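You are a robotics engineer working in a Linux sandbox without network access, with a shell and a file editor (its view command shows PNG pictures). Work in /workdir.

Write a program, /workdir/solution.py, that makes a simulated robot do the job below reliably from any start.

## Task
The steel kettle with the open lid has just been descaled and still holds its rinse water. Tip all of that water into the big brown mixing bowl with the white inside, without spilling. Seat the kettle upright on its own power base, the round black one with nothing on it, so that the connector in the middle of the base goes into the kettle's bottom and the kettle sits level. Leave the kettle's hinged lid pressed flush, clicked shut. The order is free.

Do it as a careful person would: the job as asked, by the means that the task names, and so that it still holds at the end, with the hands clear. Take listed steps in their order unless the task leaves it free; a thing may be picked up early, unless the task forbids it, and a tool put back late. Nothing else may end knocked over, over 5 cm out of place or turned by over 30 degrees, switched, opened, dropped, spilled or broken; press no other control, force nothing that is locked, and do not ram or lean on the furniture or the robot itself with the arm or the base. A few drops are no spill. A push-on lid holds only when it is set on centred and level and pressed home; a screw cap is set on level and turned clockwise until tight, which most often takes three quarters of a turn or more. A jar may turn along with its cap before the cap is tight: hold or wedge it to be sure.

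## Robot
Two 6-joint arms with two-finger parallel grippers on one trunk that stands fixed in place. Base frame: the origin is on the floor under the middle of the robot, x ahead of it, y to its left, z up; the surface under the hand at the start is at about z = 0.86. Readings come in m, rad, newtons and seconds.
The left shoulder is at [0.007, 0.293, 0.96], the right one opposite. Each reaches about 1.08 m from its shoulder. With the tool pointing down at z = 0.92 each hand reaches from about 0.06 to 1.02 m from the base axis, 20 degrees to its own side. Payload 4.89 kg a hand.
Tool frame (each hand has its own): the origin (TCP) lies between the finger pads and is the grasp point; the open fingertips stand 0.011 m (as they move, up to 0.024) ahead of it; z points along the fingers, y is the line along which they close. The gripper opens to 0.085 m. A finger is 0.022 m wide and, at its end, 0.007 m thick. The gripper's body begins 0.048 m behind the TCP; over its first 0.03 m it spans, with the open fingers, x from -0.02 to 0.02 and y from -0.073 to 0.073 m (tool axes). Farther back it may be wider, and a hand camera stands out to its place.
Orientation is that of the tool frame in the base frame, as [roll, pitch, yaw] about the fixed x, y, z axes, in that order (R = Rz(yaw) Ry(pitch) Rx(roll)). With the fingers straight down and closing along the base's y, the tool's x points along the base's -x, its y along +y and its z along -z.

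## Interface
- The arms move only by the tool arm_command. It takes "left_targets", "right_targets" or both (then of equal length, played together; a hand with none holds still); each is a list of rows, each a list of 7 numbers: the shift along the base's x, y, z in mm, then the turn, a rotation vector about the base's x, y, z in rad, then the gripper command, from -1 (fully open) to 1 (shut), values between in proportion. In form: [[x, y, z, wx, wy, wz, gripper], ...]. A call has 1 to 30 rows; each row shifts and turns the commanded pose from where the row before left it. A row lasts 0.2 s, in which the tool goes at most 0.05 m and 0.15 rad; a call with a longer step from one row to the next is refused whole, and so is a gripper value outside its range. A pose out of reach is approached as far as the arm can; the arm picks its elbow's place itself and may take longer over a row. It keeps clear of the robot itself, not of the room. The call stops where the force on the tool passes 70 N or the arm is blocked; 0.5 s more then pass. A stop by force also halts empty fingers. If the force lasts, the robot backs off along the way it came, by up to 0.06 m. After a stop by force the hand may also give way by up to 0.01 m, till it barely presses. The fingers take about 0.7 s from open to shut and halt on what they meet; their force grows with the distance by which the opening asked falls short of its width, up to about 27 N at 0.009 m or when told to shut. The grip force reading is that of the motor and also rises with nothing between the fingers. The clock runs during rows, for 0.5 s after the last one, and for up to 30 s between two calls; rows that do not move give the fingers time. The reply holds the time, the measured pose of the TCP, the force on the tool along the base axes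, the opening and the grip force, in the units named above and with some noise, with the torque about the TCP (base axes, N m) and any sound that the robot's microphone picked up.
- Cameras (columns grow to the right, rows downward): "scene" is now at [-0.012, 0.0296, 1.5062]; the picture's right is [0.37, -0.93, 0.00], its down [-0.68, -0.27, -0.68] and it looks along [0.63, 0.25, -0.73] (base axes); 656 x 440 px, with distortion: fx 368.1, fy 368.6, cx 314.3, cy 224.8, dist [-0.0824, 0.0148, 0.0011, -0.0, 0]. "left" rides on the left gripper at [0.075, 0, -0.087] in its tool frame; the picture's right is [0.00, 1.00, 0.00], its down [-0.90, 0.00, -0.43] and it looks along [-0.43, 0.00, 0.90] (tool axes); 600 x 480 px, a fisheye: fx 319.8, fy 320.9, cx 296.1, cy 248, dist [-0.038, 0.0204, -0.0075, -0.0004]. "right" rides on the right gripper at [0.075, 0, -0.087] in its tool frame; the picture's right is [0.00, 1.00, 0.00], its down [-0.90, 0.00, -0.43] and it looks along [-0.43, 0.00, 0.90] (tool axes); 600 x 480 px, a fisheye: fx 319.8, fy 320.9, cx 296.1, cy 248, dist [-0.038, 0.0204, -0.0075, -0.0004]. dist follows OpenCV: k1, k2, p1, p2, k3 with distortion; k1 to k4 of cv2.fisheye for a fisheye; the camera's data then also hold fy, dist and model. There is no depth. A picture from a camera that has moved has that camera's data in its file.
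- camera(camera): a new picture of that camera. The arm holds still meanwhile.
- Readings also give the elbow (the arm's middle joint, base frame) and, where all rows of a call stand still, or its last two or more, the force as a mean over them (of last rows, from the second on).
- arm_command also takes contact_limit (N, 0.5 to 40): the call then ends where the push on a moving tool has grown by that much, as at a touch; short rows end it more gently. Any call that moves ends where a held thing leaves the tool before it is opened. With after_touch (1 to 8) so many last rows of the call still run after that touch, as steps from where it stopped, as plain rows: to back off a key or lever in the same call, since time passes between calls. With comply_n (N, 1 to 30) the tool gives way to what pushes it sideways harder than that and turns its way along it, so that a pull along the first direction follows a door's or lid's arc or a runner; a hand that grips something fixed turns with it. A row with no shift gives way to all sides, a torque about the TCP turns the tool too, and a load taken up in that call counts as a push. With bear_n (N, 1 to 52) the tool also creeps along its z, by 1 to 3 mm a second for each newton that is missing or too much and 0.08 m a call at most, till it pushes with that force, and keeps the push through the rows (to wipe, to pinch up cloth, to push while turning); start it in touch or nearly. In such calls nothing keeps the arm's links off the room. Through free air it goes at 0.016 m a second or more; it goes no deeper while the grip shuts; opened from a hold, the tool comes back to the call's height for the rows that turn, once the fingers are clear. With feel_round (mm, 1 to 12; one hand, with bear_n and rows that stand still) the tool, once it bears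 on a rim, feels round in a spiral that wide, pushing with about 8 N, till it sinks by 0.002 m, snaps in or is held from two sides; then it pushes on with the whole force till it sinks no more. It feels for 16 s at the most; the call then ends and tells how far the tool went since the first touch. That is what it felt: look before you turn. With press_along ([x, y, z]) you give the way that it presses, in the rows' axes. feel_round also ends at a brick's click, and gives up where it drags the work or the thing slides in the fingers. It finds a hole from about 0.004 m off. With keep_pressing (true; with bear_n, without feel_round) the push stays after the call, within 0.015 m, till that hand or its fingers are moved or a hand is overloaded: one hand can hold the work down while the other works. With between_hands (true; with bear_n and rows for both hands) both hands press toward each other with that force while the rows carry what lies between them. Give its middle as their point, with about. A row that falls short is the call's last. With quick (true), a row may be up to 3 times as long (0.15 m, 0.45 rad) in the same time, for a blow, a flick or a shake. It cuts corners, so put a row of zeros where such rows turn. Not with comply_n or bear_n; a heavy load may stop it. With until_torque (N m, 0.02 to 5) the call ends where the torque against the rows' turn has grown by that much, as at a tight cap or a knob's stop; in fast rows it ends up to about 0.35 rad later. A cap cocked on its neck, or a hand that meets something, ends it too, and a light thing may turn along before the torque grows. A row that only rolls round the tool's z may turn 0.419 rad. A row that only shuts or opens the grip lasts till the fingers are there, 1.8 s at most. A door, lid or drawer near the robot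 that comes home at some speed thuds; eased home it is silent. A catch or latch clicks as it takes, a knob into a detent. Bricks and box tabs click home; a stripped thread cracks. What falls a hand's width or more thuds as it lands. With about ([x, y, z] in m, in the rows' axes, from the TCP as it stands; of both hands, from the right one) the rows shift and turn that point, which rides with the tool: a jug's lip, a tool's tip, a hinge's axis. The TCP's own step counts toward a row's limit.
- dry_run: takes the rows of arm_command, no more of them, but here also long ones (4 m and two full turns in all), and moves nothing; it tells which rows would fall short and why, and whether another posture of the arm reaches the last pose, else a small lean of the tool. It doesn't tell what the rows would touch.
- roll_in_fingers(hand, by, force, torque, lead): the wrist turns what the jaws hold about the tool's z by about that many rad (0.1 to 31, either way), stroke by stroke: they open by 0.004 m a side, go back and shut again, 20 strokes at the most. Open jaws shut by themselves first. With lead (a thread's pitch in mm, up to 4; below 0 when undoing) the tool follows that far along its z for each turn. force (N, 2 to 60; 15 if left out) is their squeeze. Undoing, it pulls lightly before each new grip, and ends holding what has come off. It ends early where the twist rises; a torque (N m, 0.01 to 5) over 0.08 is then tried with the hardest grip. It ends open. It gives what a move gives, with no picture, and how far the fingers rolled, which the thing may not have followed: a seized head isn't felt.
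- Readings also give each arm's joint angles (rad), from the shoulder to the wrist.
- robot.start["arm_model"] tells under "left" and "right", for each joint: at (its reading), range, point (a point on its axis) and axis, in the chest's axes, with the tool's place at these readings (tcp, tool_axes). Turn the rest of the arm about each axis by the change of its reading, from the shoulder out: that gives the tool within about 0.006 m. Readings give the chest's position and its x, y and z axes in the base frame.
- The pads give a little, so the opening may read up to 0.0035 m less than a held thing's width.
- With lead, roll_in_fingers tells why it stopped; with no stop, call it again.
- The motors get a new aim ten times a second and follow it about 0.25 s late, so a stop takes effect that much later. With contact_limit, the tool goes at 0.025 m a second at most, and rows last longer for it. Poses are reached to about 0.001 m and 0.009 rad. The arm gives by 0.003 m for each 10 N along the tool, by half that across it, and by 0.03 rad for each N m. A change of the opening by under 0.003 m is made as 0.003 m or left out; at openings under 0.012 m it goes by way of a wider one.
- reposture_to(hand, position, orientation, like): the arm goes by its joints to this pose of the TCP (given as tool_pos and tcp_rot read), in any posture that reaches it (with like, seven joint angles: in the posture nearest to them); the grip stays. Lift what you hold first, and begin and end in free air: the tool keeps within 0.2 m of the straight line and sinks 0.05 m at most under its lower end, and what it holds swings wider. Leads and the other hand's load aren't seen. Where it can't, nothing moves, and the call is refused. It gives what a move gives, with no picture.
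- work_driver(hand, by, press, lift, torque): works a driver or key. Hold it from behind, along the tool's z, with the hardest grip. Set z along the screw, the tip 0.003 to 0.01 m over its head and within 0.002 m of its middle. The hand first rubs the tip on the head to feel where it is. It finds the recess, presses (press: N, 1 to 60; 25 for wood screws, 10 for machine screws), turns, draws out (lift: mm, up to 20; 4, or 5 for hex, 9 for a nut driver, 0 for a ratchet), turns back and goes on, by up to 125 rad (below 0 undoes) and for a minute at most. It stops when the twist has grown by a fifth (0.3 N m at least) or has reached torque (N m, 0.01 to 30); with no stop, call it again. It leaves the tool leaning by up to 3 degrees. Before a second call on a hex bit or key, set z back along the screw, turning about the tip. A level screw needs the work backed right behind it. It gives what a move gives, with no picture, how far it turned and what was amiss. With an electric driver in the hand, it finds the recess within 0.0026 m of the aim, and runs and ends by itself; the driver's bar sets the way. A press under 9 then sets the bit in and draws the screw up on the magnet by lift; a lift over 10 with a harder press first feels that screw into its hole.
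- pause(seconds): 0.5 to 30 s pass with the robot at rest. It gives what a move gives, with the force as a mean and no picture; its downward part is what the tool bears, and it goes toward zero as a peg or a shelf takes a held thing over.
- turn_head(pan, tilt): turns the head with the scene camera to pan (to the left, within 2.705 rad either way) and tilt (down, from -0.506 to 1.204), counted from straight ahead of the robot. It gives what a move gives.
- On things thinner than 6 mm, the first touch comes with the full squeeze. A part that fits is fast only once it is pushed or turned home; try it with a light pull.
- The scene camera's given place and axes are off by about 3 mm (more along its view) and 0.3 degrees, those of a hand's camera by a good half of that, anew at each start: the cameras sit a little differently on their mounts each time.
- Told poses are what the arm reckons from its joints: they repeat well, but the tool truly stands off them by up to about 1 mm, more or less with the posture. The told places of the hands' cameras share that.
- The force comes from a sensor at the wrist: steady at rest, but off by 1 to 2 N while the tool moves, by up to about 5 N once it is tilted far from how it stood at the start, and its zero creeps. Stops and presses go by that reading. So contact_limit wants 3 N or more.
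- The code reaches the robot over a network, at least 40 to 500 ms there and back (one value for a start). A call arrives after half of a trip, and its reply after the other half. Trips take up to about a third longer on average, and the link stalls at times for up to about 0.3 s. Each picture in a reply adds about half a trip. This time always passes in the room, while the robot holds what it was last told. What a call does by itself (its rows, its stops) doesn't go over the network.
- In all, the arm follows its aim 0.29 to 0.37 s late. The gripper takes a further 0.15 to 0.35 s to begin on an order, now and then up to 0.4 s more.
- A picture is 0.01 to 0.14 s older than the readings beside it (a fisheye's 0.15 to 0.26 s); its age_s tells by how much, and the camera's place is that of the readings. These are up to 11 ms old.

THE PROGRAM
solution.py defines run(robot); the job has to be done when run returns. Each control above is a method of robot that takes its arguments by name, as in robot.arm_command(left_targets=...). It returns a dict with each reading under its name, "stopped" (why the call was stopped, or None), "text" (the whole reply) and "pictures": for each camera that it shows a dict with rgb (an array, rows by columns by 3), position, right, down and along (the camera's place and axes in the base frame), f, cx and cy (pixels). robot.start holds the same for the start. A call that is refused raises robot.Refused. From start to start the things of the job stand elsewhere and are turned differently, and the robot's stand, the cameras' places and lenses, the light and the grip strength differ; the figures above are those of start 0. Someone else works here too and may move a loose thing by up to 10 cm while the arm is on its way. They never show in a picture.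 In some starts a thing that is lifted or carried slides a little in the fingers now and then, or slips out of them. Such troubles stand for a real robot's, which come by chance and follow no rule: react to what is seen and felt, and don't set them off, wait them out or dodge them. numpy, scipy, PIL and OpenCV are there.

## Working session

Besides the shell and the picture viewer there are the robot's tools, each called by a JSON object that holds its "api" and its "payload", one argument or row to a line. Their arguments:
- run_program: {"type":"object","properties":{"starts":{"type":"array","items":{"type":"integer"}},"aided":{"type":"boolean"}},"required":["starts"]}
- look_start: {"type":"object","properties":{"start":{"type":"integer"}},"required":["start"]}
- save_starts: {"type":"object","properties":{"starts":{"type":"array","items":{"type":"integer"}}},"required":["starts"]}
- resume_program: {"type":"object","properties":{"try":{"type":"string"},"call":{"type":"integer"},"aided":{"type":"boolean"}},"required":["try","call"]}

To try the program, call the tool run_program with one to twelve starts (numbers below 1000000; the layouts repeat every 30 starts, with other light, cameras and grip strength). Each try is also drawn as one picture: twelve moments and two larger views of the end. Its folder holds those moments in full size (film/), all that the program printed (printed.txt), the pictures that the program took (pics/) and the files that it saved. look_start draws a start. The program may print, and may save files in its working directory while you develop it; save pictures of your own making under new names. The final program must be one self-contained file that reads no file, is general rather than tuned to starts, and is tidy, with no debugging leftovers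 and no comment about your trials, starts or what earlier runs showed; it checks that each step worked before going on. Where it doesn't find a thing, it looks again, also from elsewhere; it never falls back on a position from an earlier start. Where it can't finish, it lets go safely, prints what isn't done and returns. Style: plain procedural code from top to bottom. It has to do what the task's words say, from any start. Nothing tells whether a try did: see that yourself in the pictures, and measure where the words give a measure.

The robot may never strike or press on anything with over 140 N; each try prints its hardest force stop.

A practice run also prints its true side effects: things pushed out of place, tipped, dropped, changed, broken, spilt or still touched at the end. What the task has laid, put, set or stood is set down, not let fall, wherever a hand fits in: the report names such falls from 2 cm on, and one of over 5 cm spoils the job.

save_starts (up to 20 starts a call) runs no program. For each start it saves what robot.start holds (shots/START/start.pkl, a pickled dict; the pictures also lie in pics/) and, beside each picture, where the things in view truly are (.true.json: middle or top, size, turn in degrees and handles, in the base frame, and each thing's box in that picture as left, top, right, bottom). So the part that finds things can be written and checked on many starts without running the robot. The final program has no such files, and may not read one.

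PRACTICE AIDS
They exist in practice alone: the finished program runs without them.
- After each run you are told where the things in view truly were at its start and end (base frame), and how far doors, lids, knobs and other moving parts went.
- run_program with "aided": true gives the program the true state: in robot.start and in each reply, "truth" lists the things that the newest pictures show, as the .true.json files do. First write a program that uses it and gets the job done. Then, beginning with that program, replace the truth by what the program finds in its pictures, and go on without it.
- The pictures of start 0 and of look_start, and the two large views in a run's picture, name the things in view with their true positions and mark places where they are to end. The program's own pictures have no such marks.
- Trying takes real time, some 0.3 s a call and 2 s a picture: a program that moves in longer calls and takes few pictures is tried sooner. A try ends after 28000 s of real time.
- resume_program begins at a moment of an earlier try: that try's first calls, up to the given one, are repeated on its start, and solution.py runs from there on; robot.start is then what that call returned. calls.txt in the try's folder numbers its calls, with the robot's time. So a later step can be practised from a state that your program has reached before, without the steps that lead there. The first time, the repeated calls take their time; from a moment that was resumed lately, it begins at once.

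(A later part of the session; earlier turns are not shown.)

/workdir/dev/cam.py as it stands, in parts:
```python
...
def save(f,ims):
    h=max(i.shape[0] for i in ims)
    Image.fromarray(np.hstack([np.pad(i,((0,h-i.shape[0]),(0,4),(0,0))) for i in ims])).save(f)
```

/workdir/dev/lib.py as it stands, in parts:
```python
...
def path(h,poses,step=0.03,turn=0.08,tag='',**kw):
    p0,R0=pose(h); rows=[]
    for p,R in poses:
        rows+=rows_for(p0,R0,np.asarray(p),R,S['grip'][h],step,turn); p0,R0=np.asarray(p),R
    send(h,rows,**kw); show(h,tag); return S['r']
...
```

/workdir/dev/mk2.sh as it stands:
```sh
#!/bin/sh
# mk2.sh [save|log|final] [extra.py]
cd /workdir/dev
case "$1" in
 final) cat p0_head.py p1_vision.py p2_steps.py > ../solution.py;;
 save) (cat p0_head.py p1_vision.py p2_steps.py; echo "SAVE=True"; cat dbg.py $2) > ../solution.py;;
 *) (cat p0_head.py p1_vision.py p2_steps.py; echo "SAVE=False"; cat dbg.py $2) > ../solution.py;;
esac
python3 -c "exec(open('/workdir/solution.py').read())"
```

{"api": "run_program", "payload": {
  "starts": [96,99],
  "aided": true
}}

```text
start 96: the program ran to its end; ended at 369 s after 174 calls; force stops 0; side effects: kettle is still touched; picture: runs/029_start96/film.png
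truly, at the start (base frame, m): electric kettle middle [0.54, -0.083, 0.97], turned -90.0 degrees; mixing bowl middle [0.611, 0.384, 0.91], turned -177.0 degrees; kettle base top [0.81, -0.275, 0.877], turned -90.0 degrees; kettle lid middle [0.541, -0.104, 1.138], turned to 81.8 degrees (shut 0.0, open 82.0)
truly, at the end (base frame, m): electric kettle middle [0.542, -0.084, 0.97], turned -91.0 degrees; mixing bowl middle [0.611, 0.384, 0.91], turned -177.0 degrees; kettle base top [0.81, -0.275, 0.877], turned -90.0 degrees; kettle lid middle [0.544, -0.055, 1.079], turned to -0.0 degrees (shut 0.0, open 82.0); kettle switch middle [0.444, -0.106, 0.882], turned to 0.0 degrees (shut 0.0, open 14.0); coffee pot switch middle [0.708, -0.062, 0.898], turned to -0.0 degrees (shut 0.0, open 14.0); top stack drawer middle [0.603, -0.164, 0.707], slid to 0.0 (shut 0.0, open 0.351); electric coffee pot middle [0.8, -0.062, 0.961], turned -78.0 degrees; kettle base middle [0.81, -0.275, 0.871], turned -102.0 degrees; coffee pot base middle [0.79, -0.015, 0.871], turned -78.0 degrees; kettle base cord middle [0.943, -0.174, 0.886]; kettle base plug middle [0.981, -0.15, 0.985], turned -90.0 degrees
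truly, parts that move: kettle lid turns from 0 (shut) to 82 (open) degrees: 81.8 at the start, -0 to 81.9 on the way, -0 at the end; kettle switch turns from 0 (shut) to 14 (open) degrees: 0 at the start, 0 to 0 on the way, 0 at the end; coffee pot switch turns from 0 (shut) to 14 (open) degrees: -0 at the start, -0 to -0 on the way, -0 at the end; top stack drawer slides from 0 (shut) to 351 (open) mm: 0 at the start, 0 to 0 on the way, 0 at the end; cup cupboard door turns from 0 (shut) to 100 (open) degrees: 0 at the start, 0 to 0 on the way, 0 at the end
before/after further tilt [9.0, 9.0] [9.4, 9.2]
lid -0.0 weights [9.45, 9.65, 9.55, 8.75, 9.15, 9.2, 8.5, 8.45] median 9.18

start 99: the program ran to its end; ended at 426 s after 173 calls; force stops 0; side effects: kettle is still touched; picture: runs/029_start99/film.png
truly, at the start (base frame, m): electric kettle middle [0.54, -0.132, 0.97], turned -90.0 degrees; mixing bowl middle [0.589, 0.302, 0.91], turned -169.0 degrees; kettle base top [0.81, -0.325, 0.877], turned -90.0 degrees; kettle lid middle [0.541, -0.154, 1.138], turned to 81.8 degrees (shut 0.0, open 82.0)
truly, at the end (base frame, m): electric kettle middle [0.541, -0.133, 0.97], turned -92.0 degrees; mixing bowl middle [0.589, 0.302, 0.91], turned -169.0 degrees; kettle base top [0.81, -0.325, 0.877], turned -90.0 degrees; kettle lid middle [0.543, -0.104, 1.079], turned to -0.0 degrees (shut 0.0, open 82.0); kettle switch middle [0.442, -0.154, 0.882], turned to 0.0 degrees (shut 0.0, open 14.0); coffee pot switch middle [0.708, -0.112, 0.898], turned to -0.0 degrees (shut 0.0, open 14.0); top stack drawer middle [0.603, -0.213, 0.707], slid to 0.0 (shut 0.0, open 0.351); electric coffee pot middle [0.8, -0.112, 0.961], turned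 -78.0 degrees; kettle base middle [0.81, -0.325, 0.871], turned -102.0 degrees; coffee pot base middle [0.79, -0.065, 0.871], turned -78.0 degrees; kettle base cord middle [0.943, -0.224, 0.886]; kettle base plug middle [0.981, -0.2, 0.985], turned -90.0 degrees
truly, parts that move: kettle lid turns from 0 (shut) to 82 (open) degrees: 81.8 at the start, -0 to 81.8 on the way, -0 at the end; kettle switch turns from 0 (shut) to 14 (open) degrees: 0 at the start, 0 to 0 on the way, 0 at the end; coffee pot switch turns from 0 (shut) to 14 (open) degrees: -0 at the start, -0 to -0 on the way, -0 at the end; top stack drawer slides from 0 (shut) to 351 (open) mm: 0 at the start, 0 to 0 on the way, 0 at the end
before/after further tilt [8.6, 8.6] [8.9, 8.7]
lid -0.0 weights [9.85, 9.5, 8.75, 8.9, 9.7, 9.6, 9.4, 9.15] median 9.45
```

```bash
cd /workdir/dev; ./mk2.sh final; md5sum ../solution.py final_a.py
```

```text
aee019fc15fbfbae1e8cada44530d4be  ../solution.py
aee019fc15fbfbae1e8cada44530d4be  final_a.py
```

{"api": "run_program", "payload": {
  "starts": [20,21,22,23,24,25,26,27,28,29]
}}

```text
start 20: the program ran to its end; ended at 308 s after 138 calls; force stops 0; side effects: none; picture: runs/030_start20/film.png
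truly, at the start (base frame, m): electric kettle middle [0.44, -0.032, 0.97], turned -90.0 degrees; mixing bowl middle [0.447, 0.402, 0.91], turned -169.0 degrees; kettle base top [0.71, -0.225, 0.877], turned -90.0 degrees; kettle lid middle [0.441, -0.054, 1.138], turned to 81.8 degrees (shut 0.0, open 82.0); kettle base middle [0.71, -0.225, 0.871], turned -102.0 degrees; string loop middle [0.872, -0.07, 1.339]; coffee pot switch middle [0.608, -0.012, 0.898], turned to -0.0 degrees (shut 0.0, open 14.0); cup cupboard door middle [0.575, 0.331, 1.678], turned to 0.0 degrees (shut 0.0, open 100.0); kettle switch middle [0.342, -0.056, 0.882], turned to 0.0 degrees (shut 0.0, open 14.0)
truly, at the end (base frame, m): electric kettle middle [0.715, -0.255, 0.986], turned -82.0 degrees; mixing bowl middle [0.447, 0.402, 0.91], turned -169.0 degrees; kettle base top [0.71, -0.225, 0.877], turned -90.0 degrees; kettle lid middle [0.711, -0.226, 1.095], turned to -0.0 degrees (shut 0.0, open 82.0)
truly, parts that move: kettle lid turns from 0 (shut) to 82 (open) degrees: 81.8 at the start, 0 to 81.8 on the way, -0 at the end; coffee pot switch turns from 0 (shut) to 14 (open) degrees: -0 at the start, -0 to -0 on the way, -0 at the end; cup cupboard door turns from 0 (shut) to 100 (open) degrees: 0 at the start, 0 to 0 on the way, 0 at the end; kettle switch turns from 0 (shut) to 14 (open) degrees: 0 at the start, 0 to 0 on the way, 0 at the end; jam cupboard door turns from 0 (shut) to 100 (open) degrees: 0 at the start, 0 to 0 on the way, 0 at the end; top stack drawer slides from 0 (shut) to 351 (open) mm: 0 at the start, 0 to 0 on the way, 0 at the end; front left hob knob turns from 0 (shut) to 160 (open) degrees: 0 at the start, 0 to 0 on the way, 0 at the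 end; back left hob knob turns from 0 (shut) to 160 (open) degrees: 0 at the start, 0 to 0 on the way, 0 at the end
Done.

start 21: the program ran to its end; ended at 281 s after 139 calls; force stops 0; side effects: none; picture: runs/030_start21/film.png
truly, at the start (base frame, m): electric kettle middle [0.49, -0.083, 0.97], turned -90.0 degrees; mixing bowl middle [0.544, 0.353, 0.91], turned -86.0 degrees; kettle base top [0.76, -0.275, 0.877], turned -90.0 degrees; kettle lid middle [0.491, -0.104, 1.138], turned to 81.8 degrees (shut 0.0, open 82.0); kettle switch middle [0.392, -0.107, 0.882], turned to 0.0 degrees (shut 0.0, open 14.0)
truly, at the end (base frame, m): electric kettle middle [0.764, -0.306, 0.986], turned -81.0 degrees; mixing bowl middle [0.544, 0.353, 0.91], turned -86.0 degrees; kettle base top [0.76, -0.275, 0.877], turned -90.0 degrees; kettle lid middle [0.76, -0.277, 1.095], turned to -0.0 degrees (shut 0.0, open 82.0)
truly, parts that move: kettle lid turns from 0 (shut) to 82 (open) degrees: 81.8 at the start, -0 to 81.8 on the way, -0 at the end; kettle switch turns from 0 (shut) to 14 (open) degrees: 0 at the start, 0 to 0 on the way, 0 at the end; coffee pot switch turns from 0 (shut) to 14 (open) degrees: -0 at the start, -0 to -0 on the way, -0 at the end; jam cupboard door turns from 0 (shut) to 100 (open) degrees: 0 at the start, 0 to 0 on the way, 0 at the end; top stack drawer slides from 0 (shut) to 351 (open) mm: 0 at the start, 0 to 0 on the way, 0 at the end; front left hob knob turns from 0 (shut) to 160 (open) degrees: 0 at the start, 0 to 0 on the way, 0 at the end; back left hob knob turns from 0 (shut) to 160 (open) degrees: 0 at the start, 0 to 0 on the way, 0 at the end
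Done.

start 22: the program ran to its end; ended at 337 s after 141 calls; force stops 0; side effects: none; picture: runs/030_start22/film.png
truly, at the start (base frame, m): electric kettle middle [0.49, -0.132, 0.97], turned -90.0 degrees; mixing bowl middle [0.478, 0.198, 0.91], turned 4.0 degrees; kettle base top [0.76, -0.325, 0.877], turned -90.0 degrees; kettle lid middle [0.491, -0.154, 1.138], turned to 81.8 degrees (shut 0.0, open 82.0); kettle switch middle [0.392, -0.156, 0.882], turned to 0.0 degrees (shut 0.0, open 14.0)
truly, at the end (base frame, m): electric kettle middle [0.763, -0.354, 0.986], turned -81.0 degrees; mixing bowl middle [0.478, 0.198, 0.91], turned 4.0 degrees; kettle base top [0.76, -0.325, 0.877], turned -90.0 degrees; kettle lid middle [0.759, -0.326, 1.095], turned to -0.0 degrees (shut 0.0, open 82.0)
truly, parts that move: kettle lid turns from 0 (shut) to 82 (open) degrees: 81.8 at the start, -0 to 81.8 on the way, -0 at the end; kettle switch turns from 0 (shut) to 14 (open) degrees: 0 at the start, 0 to 0 on the way, 0 at the end; coffee pot switch turns from 0 (shut) to 14 (open) degrees: -0 at the start, -0 to -0 on the way, -0 at the end; jam cupboard door turns from 0 (shut) to 100 (open) degrees: 0 at the start, 0 to 0 on the way, 0 at the end; top stack drawer slides from 0 (shut) to 351 (open) mm: 0 at the start, 0 to 0 on the way, 0 at the end; front left hob knob turns from 0 (shut) to 160 (open) degrees: 0 at the start, 0 to 0 on the way, 0 at the end; back left hob knob turns from 0 (shut) to 160 (open) degrees: 0 at the start, 0 to 0 on the way, 0 at the end
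Done.

start 23: the program ran to its end; ended at 304 s after 139 calls; force stops 0; side effects: none; picture: runs/030_start23/film.png
truly, at the start (base frame, m): electric kettle middle [0.54, -0.033, 0.97], turned -90.0 degrees; mixing bowl middle [0.57, 0.558, 0.91], turned -148.0 degrees; kettle base top [0.81, -0.225, 0.877], turned -90.0 degrees; kettle lid middle [0.541, -0.054, 1.138], turned to 81.8 degrees (shut 0.0, open 82.0); kettle switch middle [0.442, -0.057, 0.882], turned to 0.0 degrees (shut 0.0, open 14.0)
truly, at the end (base frame, m): electric kettle middle [0.816, -0.256, 0.986], turned -81.0 degrees; mixing bowl middle [0.57, 0.558, 0.91], turned -148.0 degrees; kettle base top [0.81, -0.225, 0.877], turned -90.0 degrees; kettle lid middle [0.812, -0.227, 1.095], turned to -0.0 degrees (shut 0.0, open 82.0)
truly, parts that move: kettle lid turns from 0 (shut) to 82 (open) degrees: 81.8 at the start, 0 to 81.8 on the way, -0 at the end; kettle switch turns from 0 (shut) to 14 (open) degrees: 0 at the start, 0 to 0 on the way, 0 at the end; jam cupboard door turns from 0 (shut) to 100 (open) degrees: 0 at the start, 0 to 0 on the way, 0 at the end; coffee pot switch turns from 0 (shut) to 14 (open) degrees: -0 at the start, -0 to -0 on the way, -0 at the end; top stack drawer slides from 0 (shut) to 351 (open) mm: 0 at the start, 0 to 0 on the way, 0 at the end; cup cupboard door turns from 0 (shut) to 100 (open) degrees: 0 at the start, 0 to 0 on the way, 0 at the end; front left hob knob turns from 0 (shut) to 160 (open) degrees: 0 at the start, 0 to 0 on the way, 0 at the end; back left hob knob turns from 0 (shut) to 160 (open) degrees: 0 at the start, 0 to 0 on the way, 0 at the end
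Done.

start 24: the program ran to its end; ended at 346 s after 169 calls; force stops 0; side effects: none; picture: runs/030_start24/film.png
truly, at the start (base frame, m): electric kettle middle [0.44, -0.082, 0.97], turned -90.0 degrees; mixing bowl middle [0.419, 0.365, 0.91], turned -151.0 degrees; kettle base top [0.71, -0.275, 0.877], turned -90.0 degrees; kettle lid middle [0.441, -0.104, 1.138], turned to 81.8 degrees (shut 0.0, open 82.0); filter funnel middle [0.73, 0.195, 1.014], turned -90.0 degrees; filter jug middle [0.73, 0.161, 0.983], turned -90.0 degrees; kettle switch middle [0.342, -0.106, 0.882], turned to 0.0 degrees (shut 0.0, open 14.0); electric coffee pot middle [0.7, -0.062, 0.961], turned -78.0 degrees; coffee pot switch middle [0.608, -0.062, 0.898], turned to -0.0 degrees (shut 0.0, open 14.0)
truly, at the end (base frame, m): electric kettle middle [0.714, -0.306, 0.986], turned -81.0 degrees; mixing bowl middle [0.419, 0.365, 0.91], turned -151.0 degrees; kettle base top [0.71, -0.275, 0.877], turned -90.0 degrees; kettle lid middle [0.71, -0.277, 1.095], turned to -0.0 degrees (shut 0.0, open 82.0)
truly, parts that move: kettle lid turns from 0 (shut) to 82 (open) degrees: 81.8 at the start, 0 to 81.8 on the way, -0 at the end; kettle switch turns from 0 (shut) to 14 (open) degrees: 0 at the start, 0 to 0 on the way, 0 at the end; coffee pot switch turns from 0 (shut) to 14 (open) degrees: -0 at the start, -0 to -0 on the way, -0 at the end; jam cupboard door turns from 0 (shut) to 100 (open) degrees: 0 at the start, 0 to 0 on the way, 0 at the end; top stack drawer slides from 0 (shut) to 351 (open) mm: 0 at the start, 0 to 0 on the way, 0 at the end; front left hob knob turns from 0 (shut) to 160 (open) degrees: 0 at the start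, 0 to 0 on the way, 0 at the end; back left hob knob turns from 0 (shut) to 160 (open) degrees: 0 at the start, 0 to 0 on the way, 0 at the end
In empty_kettle: the kettle has slid in the fingers.
Done.

start 25: the program ran to its end; ended at 310 s after 139 calls; force stops 0; side effects: none; picture: runs/030_start25/film.png
truly, at the start (base frame, m): electric kettle middle [0.49, -0.033, 0.97], turned -90.0 degrees; mixing bowl middle [0.486, 0.527, 0.91], turned -15.0 degrees; kettle base top [0.76, -0.225, 0.877], turned -90.0 degrees; kettle lid middle [0.491, -0.054, 1.138], turned to 81.8 degrees (shut 0.0, open 82.0); kettle switch middle [0.392, -0.057, 0.882], turned to 0.0 degrees (shut 0.0, open 14.0)
truly, at the end (base frame, m): electric kettle middle [0.764, -0.257, 0.986], turned -80.0 degrees; mixing bowl middle [0.486, 0.527, 0.91], turned -15.0 degrees; kettle base top [0.76, -0.225, 0.877], turned -90.0 degrees; kettle lid middle [0.76, -0.228, 1.095], turned to -0.0 degrees (shut 0.0, open 82.0)
truly, parts that move: kettle lid turns from 0 (shut) to 82 (open) degrees: 81.8 at the start, -0 to 81.8 on the way, -0 at the end; kettle switch turns from 0 (shut) to 14 (open) degrees: 0 at the start, 0 to 0 on the way, 0 at the end; jam cupboard door turns from 0 (shut) to 100 (open) degrees: 0 at the start, 0 to 0 on the way, 0 at the end; coffee pot switch turns from 0 (shut) to 14 (open) degrees: -0 at the start, -0 to -0 on the way, -0 at the end; top stack drawer slides from 0 (shut) to 351 (open) mm: 0 at the start, 0 to 0 on the way, 0 at the end; cup cupboard door turns from 0 (shut) to 100 (open) degrees: 0 at the start, 0 to 0 on the way, 0 at the end; front left hob knob turns from 0 (shut) to 160 (open) degrees: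 0 at the start, 0 to 0 on the way, 0 at the end; back left hob knob turns from 0 (shut) to 160 (open) degrees: 0 at the start, 0 to 0 on the way, 0 at the end
Done.

start 26: the program ran to its end; ended at 286 s after 138 calls; force stops 0; side effects: none; picture: runs/030_start26/film.png
truly, at the start (base frame, m): electric kettle middle [0.44, -0.033, 0.97], turned -90.0 degrees; mixing bowl middle [0.451, 0.437, 0.91], turned 175.0 degrees; kettle base top [0.71, -0.225, 0.877], turned -90.0 degrees; kettle lid middle [0.441, -0.054, 1.138], turned to 81.8 degrees (shut 0.0, open 82.0); filter funnel middle [0.73, 0.245, 1.014], turned -90.0 degrees; jam cupboard door middle [0.575, -0.094, 1.678], turned to 0.0 degrees (shut 0.0, open 100.0); filter jug middle [0.73, 0.211, 0.983], turned -90.0 degrees; kettle switch middle [0.342, -0.057, 0.882], turned to 0.0 degrees (shut 0.0, open 14.0)
truly, at the end (base frame, m): electric kettle middle [0.715, -0.256, 0.986], turned -81.0 degrees; mixing bowl middle [0.451, 0.437, 0.91], turned 175.0 degrees; kettle base top [0.71, -0.225, 0.877], turned -90.0 degrees; kettle lid middle [0.711, -0.228, 1.095], turned to -0.0 degrees (shut 0.0, open 82.0)
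truly, parts that move: kettle lid turns from 0 (shut) to 82 (open) degrees: 81.8 at the start, -0 to 81.8 on the way, -0 at the end; jam cupboard door turns from 0 (shut) to 100 (open) degrees: 0 at the start, 0 to 0 on the way, 0 at the end; kettle switch turns from 0 (shut) to 14 (open) degrees: 0 at the start, 0 to 0 on the way, 0 at the end; coffee pot switch turns from 0 (shut) to 14 (open) degrees: -0 at the start, -0 to -0 on the way, -0 at the end; top stack drawer slides from 0 (shut) to 351 (open) mm: 0 at the start, 0 to 0 on the way, 0 at the end; cup cupboard door turns from 0 (shut) to 100 (open) degrees: 0 at the start, 0 to 0 on the way, 0 at the end; front left hob knob turns from 0 (shut) to 160 (open) degrees: 0 at the start, 0 to 0 on the way, 0 at the end; back left hob knob turns from 0 (shut) to 160 (open) degrees: 0 at the start, 0 to 0 on the way, 0 at the end
Done.

start 27: the program ran to its end; ended at 291 s after 141 calls; force stops 0; side effects: none; picture: runs/030_start27/film.png
truly, at the start (base frame, m): electric kettle middle [0.49, -0.083, 0.97], turned -90.0 degrees; mixing bowl middle [0.49, 0.386, 0.91], turned -155.0 degrees; kettle base top [0.76, -0.275, 0.877], turned -90.0 degrees; kettle lid middle [0.491, -0.104, 1.138], turned to 81.8 degrees (shut 0.0, open 82.0); kettle switch middle [0.392, -0.107, 0.882], turned to 0.0 degrees (shut 0.0, open 14.0)
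truly, at the end (base frame, m): electric kettle middle [0.762, -0.305, 0.986], turned -81.0 degrees; mixing bowl middle [0.49, 0.386, 0.91], turned -155.0 degrees; kettle base top [0.76, -0.275, 0.877], turned -90.0 degrees; kettle lid middle [0.758, -0.277, 1.095], turned to -0.0 degrees (shut 0.0, open 82.0)
truly, parts that move: kettle lid turns from 0 (shut) to 82 (open) degrees: 81.8 at the start, -0 to 81.8 on the way, -0 at the end; kettle switch turns from 0 (shut) to 14 (open) degrees: 0 at the start, 0 to 0 on the way, 0 at the end; coffee pot switch turns from 0 (shut) to 14 (open) degrees: -0 at the start, -0 to -0 on the way, -0 at the end; jam cupboard door turns from 0 (shut) to 100 (open) degrees: 0 at the start, 0 to 0 on the way, 0 at the end; top stack drawer slides from 0 (shut) to 351 (open) mm: 0 at the start, 0 to 0 on the way, 0 at the end; front left hob knob turns from 0 (shut) to 160 (open) degrees: 0 at the start, 0 to 0 on the way, 0 at the end; back left hob knob turns from 0 (shut) to 160 (open) degrees: 0 at the start, 0 to 0 on the way, 0 at the end
Done.

start 28: the program ran to its end; ended at 296 s after 139 calls; force stops 0; side effects: none; picture: runs/030_start28/film.png
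truly, at the start (base frame, m): electric kettle middle [0.49, -0.083, 0.97], turned -90.0 degrees; mixing bowl middle [0.488, 0.336, 0.91], turned 89.0 degrees; kettle base top [0.76, -0.275, 0.877], turned -90.0 degrees; kettle lid middle [0.491, -0.104, 1.138], turned to 81.8 degrees (shut 0.0, open 82.0); kettle switch middle [0.392, -0.107, 0.882], turned to 0.0 degrees (shut 0.0, open 14.0)
truly, at the end (base frame, m): electric kettle middle [0.766, -0.307, 0.986], turned -81.0 degrees; mixing bowl middle [0.488, 0.336, 0.91], turned 89.0 degrees; kettle base top [0.76, -0.275, 0.877], turned -90.0 degrees; kettle lid middle [0.762, -0.278, 1.095], turned to -0.0 degrees (shut 0.0, open 82.0)
truly, parts that move: kettle lid turns from 0 (shut) to 82 (open) degrees: 81.8 at the start, -0 to 81.8 on the way, -0 at the end; kettle switch turns from 0 (shut) to 14 (open) degrees: 0 at the start, 0 to 0 on the way, 0 at the end; jam cupboard door turns from 0 (shut) to 100 (open) degrees: 0 at the start, 0 to 0 on the way, 0 at the end; coffee pot switch turns from 0 (shut) to 14 (open) degrees: -0 at the start, -0 to -0 on the way, -0 at the end; top stack drawer slides from 0 (shut) to 351 (open) mm: 0 at the start, 0 to 0 on the way, 0 at the end; front left hob knob turns from 0 (shut) to 160 (open) degrees: 0 at the start, 0 to 0 on the way, 0 at the end; back left hob knob turns from 0 (shut) to 160 (open) degrees: 0 at the start, 0 to 0 on the way, 0 at the end
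Done.

start 29: the program ran to its end; ended at 293 s after 138 calls; force stops 0; side effects: none; picture: runs/030_start29/film.png
truly, at the start (base frame, m): electric kettle middle [0.49, -0.083, 0.97], turned -90.0 degrees; mixing bowl middle [0.502, 0.259, 0.91], turned -71.0 degrees; kettle base top [0.76, -0.275, 0.877], turned -90.0 degrees; kettle lid middle [0.491, -0.104, 1.138], turned to 81.8 degrees (shut 0.0, open 82.0); kettle switch middle [0.392, -0.107, 0.882], turned to 0.0 degrees (shut 0.0, open 14.0)
truly, at the end (base frame, m): electric kettle middle [0.765, -0.308, 0.986], turned -81.0 degrees; mixing bowl middle [0.502, 0.259, 0.91], turned -71.0 degrees; kettle base top [0.76, -0.275, 0.877], turned -90.0 degrees; kettle lid middle [0.761, -0.28, 1.095], turned to -0.0 degrees (shut 0.0, open 82.0)
truly, parts that move: kettle lid turns from 0 (shut) to 82 (open) degrees: 81.8 at the start, -0 to 81.8 on the way, -0 at the end; kettle switch turns from 0 (shut) to 14 (open) degrees: 0 at the start, 0 to 0 on the way, 0 at the end; coffee pot switch turns from 0 (shut) to 14 (open) degrees: -0 at the start, -0 to -0 on the way, -0 at the end; jam cupboard door turns from 0 (shut) to 100 (open) degrees: 0 at the start, 0 to 0 on the way, 0 at the end; top stack drawer slides from 0 (shut) to 351 (open) mm: 0 at the start, 0 to 0 on the way, 0 at the end; front left hob knob turns from 0 (shut) to 160 (open) degrees: 0 at the start, 0 to 0 on the way, 0 at the end; back left hob knob turns from 0 (shut) to 160 (open) degrees: 0 at the start, 0 to 0 on the way, 0 at the end
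Done.
```

```bash
cd /workdir; md5sum solution.py dev/final_a.py; wc -l solution.py; ls runs | tail -25; ls runs/030_start22 runs/030_start22/film
```

```text
aee019fc15fbfbae1e8cada44530d4be  solution.py
aee019fc15fbfbae1e8cada44530d4be  dev/final_a.py
869 solution.py
027_start123
027_start124
027_start125
027_start126
027_start127
027_start128
027_start129
027_start130
027_start131
027_start135
027_start139
028_start96
028_start99
029_start96
029_start99
030_start20
030_start21
030_start22
030_start23
030_start24
030_start25
030_start26
030_start27
030_start28
030_start29
runs/030_start22:
calls.txt
film
film.png
pics
printed.txt
solution.py

runs/030_start22/film:
00_0s.png
01_25s.png
02_46s.png
03_73s.png
04_88s.png
05_106s.png
06_144s.png
07_179s.png
08_225s.png
09_249s.png
10_293s.png
11_337s.png
```

View /workdir/runs/030_start22/film.png

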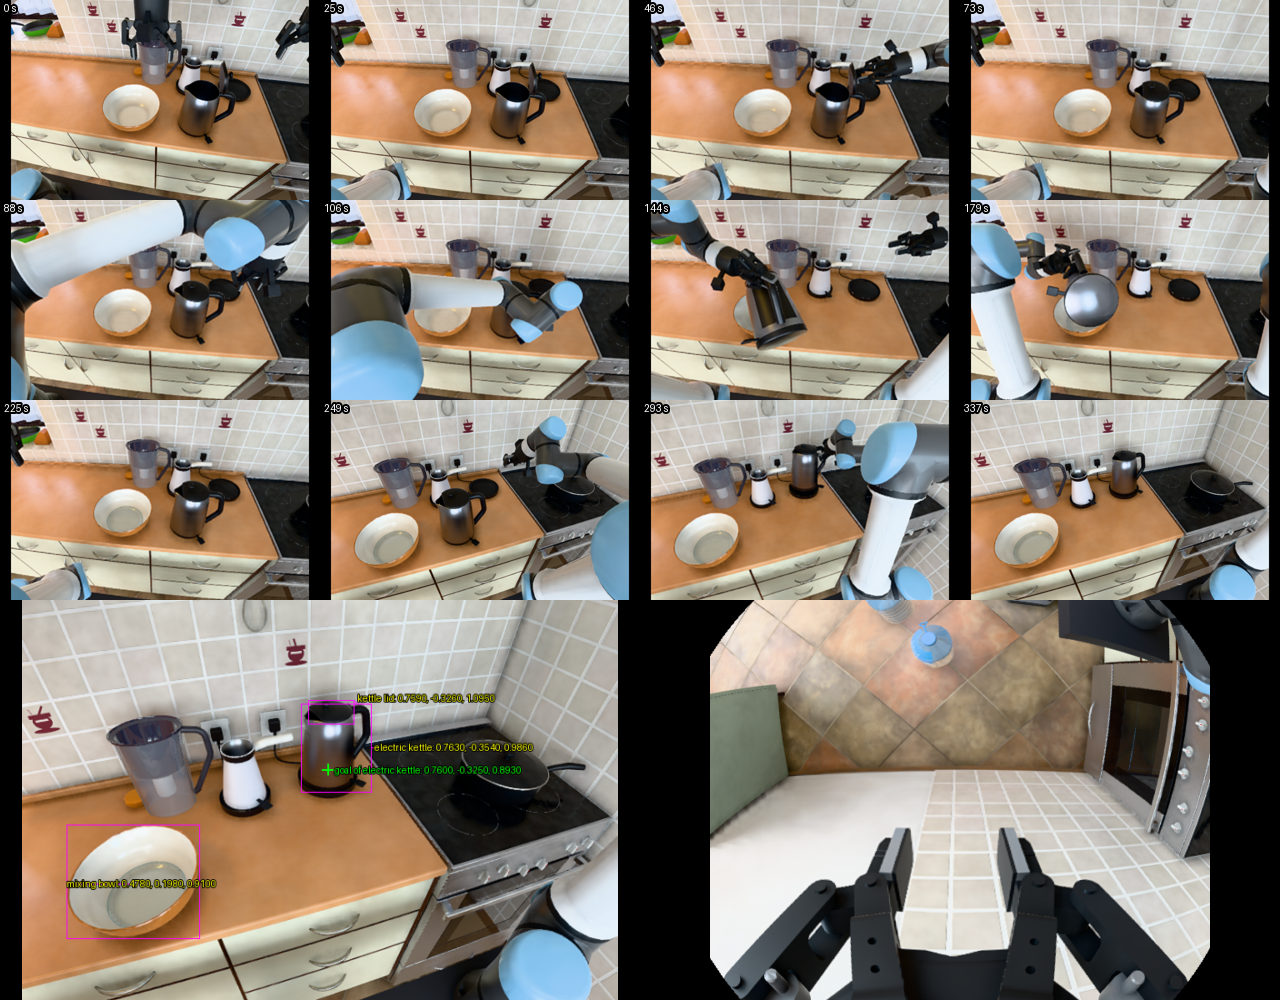

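View /workdir/runs/030_start24/film.png

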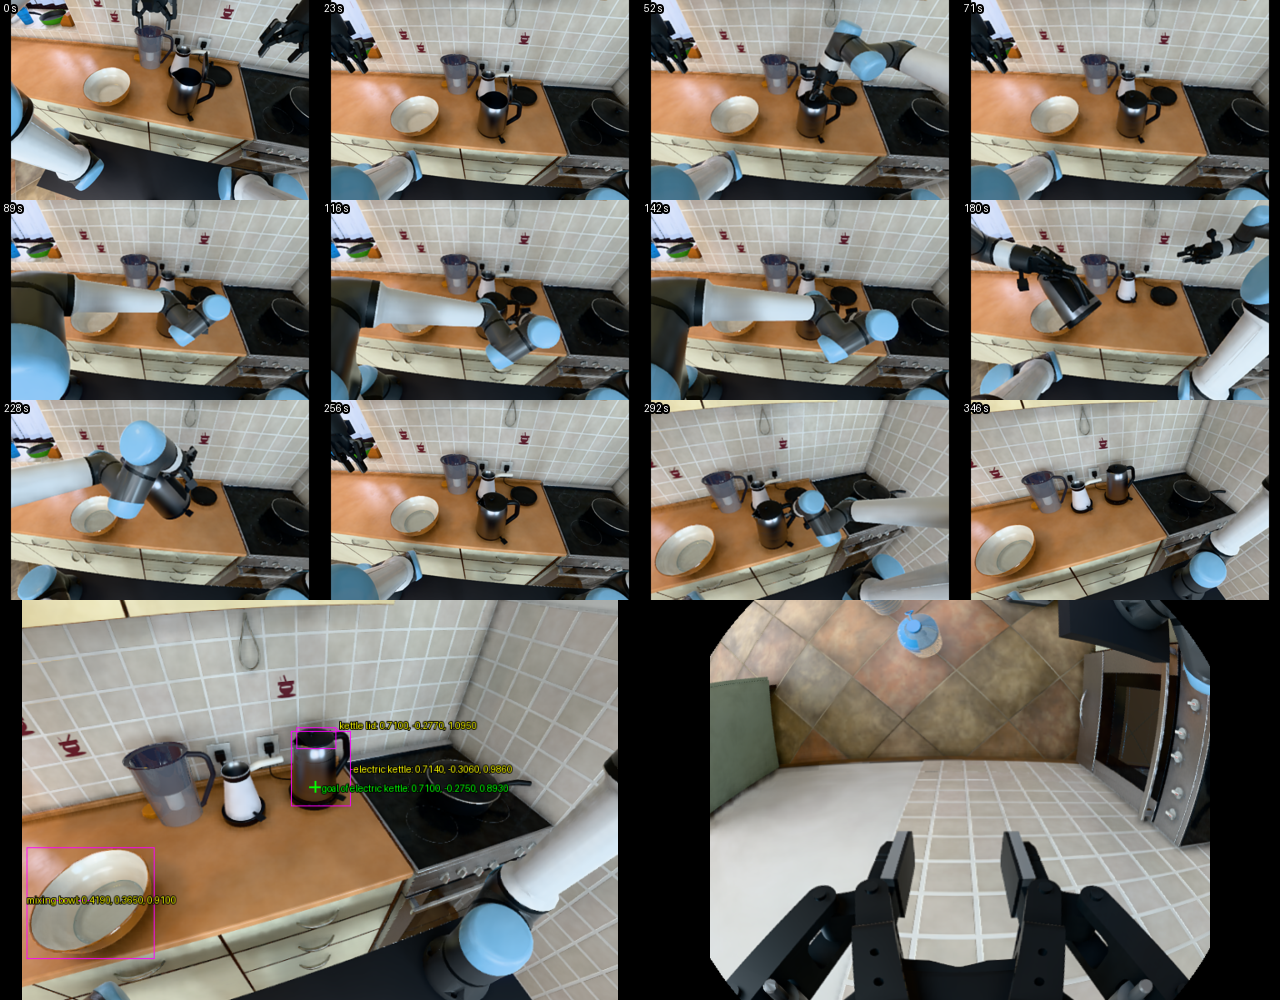

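```bash
cd /workdir; python3 - <<'E'
import glob, os
from PIL import Image, ImageDraw
for tag, name in (("030","end_new"),("027","end_old")):
    ds = sorted(glob.glob(f"runs/{tag}_start*"))
    W,H = 492,330
    cols=3
    rows=(len(ds)+cols-1)//cols
    M = Image.new("RGB",(W*cols,H*rows))
    for i,d in enumerate(ds):
        f = sorted(glob.glob(d+"/film/*.png"))[-1]
        im = Image.open(f).convert("RGB").resize((W,H), Image.LANCZOS)
        ImageDraw.Draw(im).text((4,4), os.path.basename(d), fill=(255,0,0))
        M.paste(im,((i%cols)*W,(i//cols)*H))
    M.save(f"dev/{name}.png")
E
for d in runs/030_start* runs/027_start*; do echo "$d $(md5sum < $d/solution.py | cut -c1-8): $(tr '\n' '|' < $d/printed.txt | cut -c1-260)"; done
```

```text
runs/030_start20 aee019fc: Done.|
runs/030_start21 aee019fc: Done.|
runs/030_start22 aee019fc: Done.|
runs/030_start23 aee019fc: Done.|
runs/030_start24 aee019fc: In empty_kettle: the kettle has slid in the fingers.|Done.|
runs/030_start25 aee019fc: Done.|
runs/030_start26 aee019fc: Done.|
runs/030_start27 aee019fc: Done.|
runs/030_start28 aee019fc: Done.|
runs/030_start29 aee019fc: Done.|
runs/027_start122 aee019fc: Done.|
runs/027_start123 aee019fc: Done.|
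runs/027_start124 aee019fc: Done.|
runs/027_start125 aee019fc: In seat_kettle: the kettle has slid in the fingers.|Done.|
runs/027_start126 aee019fc: Done.|
runs/027_start127 aee019fc: Done.|
runs/027_start128 aee019fc: Done.|
runs/027_start129 aee019fc: Done.|
runs/027_start130 aee019fc: Done.|
runs/027_start131 aee019fc: Done.|
runs/027_start135 aee019fc: Done.|
runs/027_start139 aee019fc: Done.|
```

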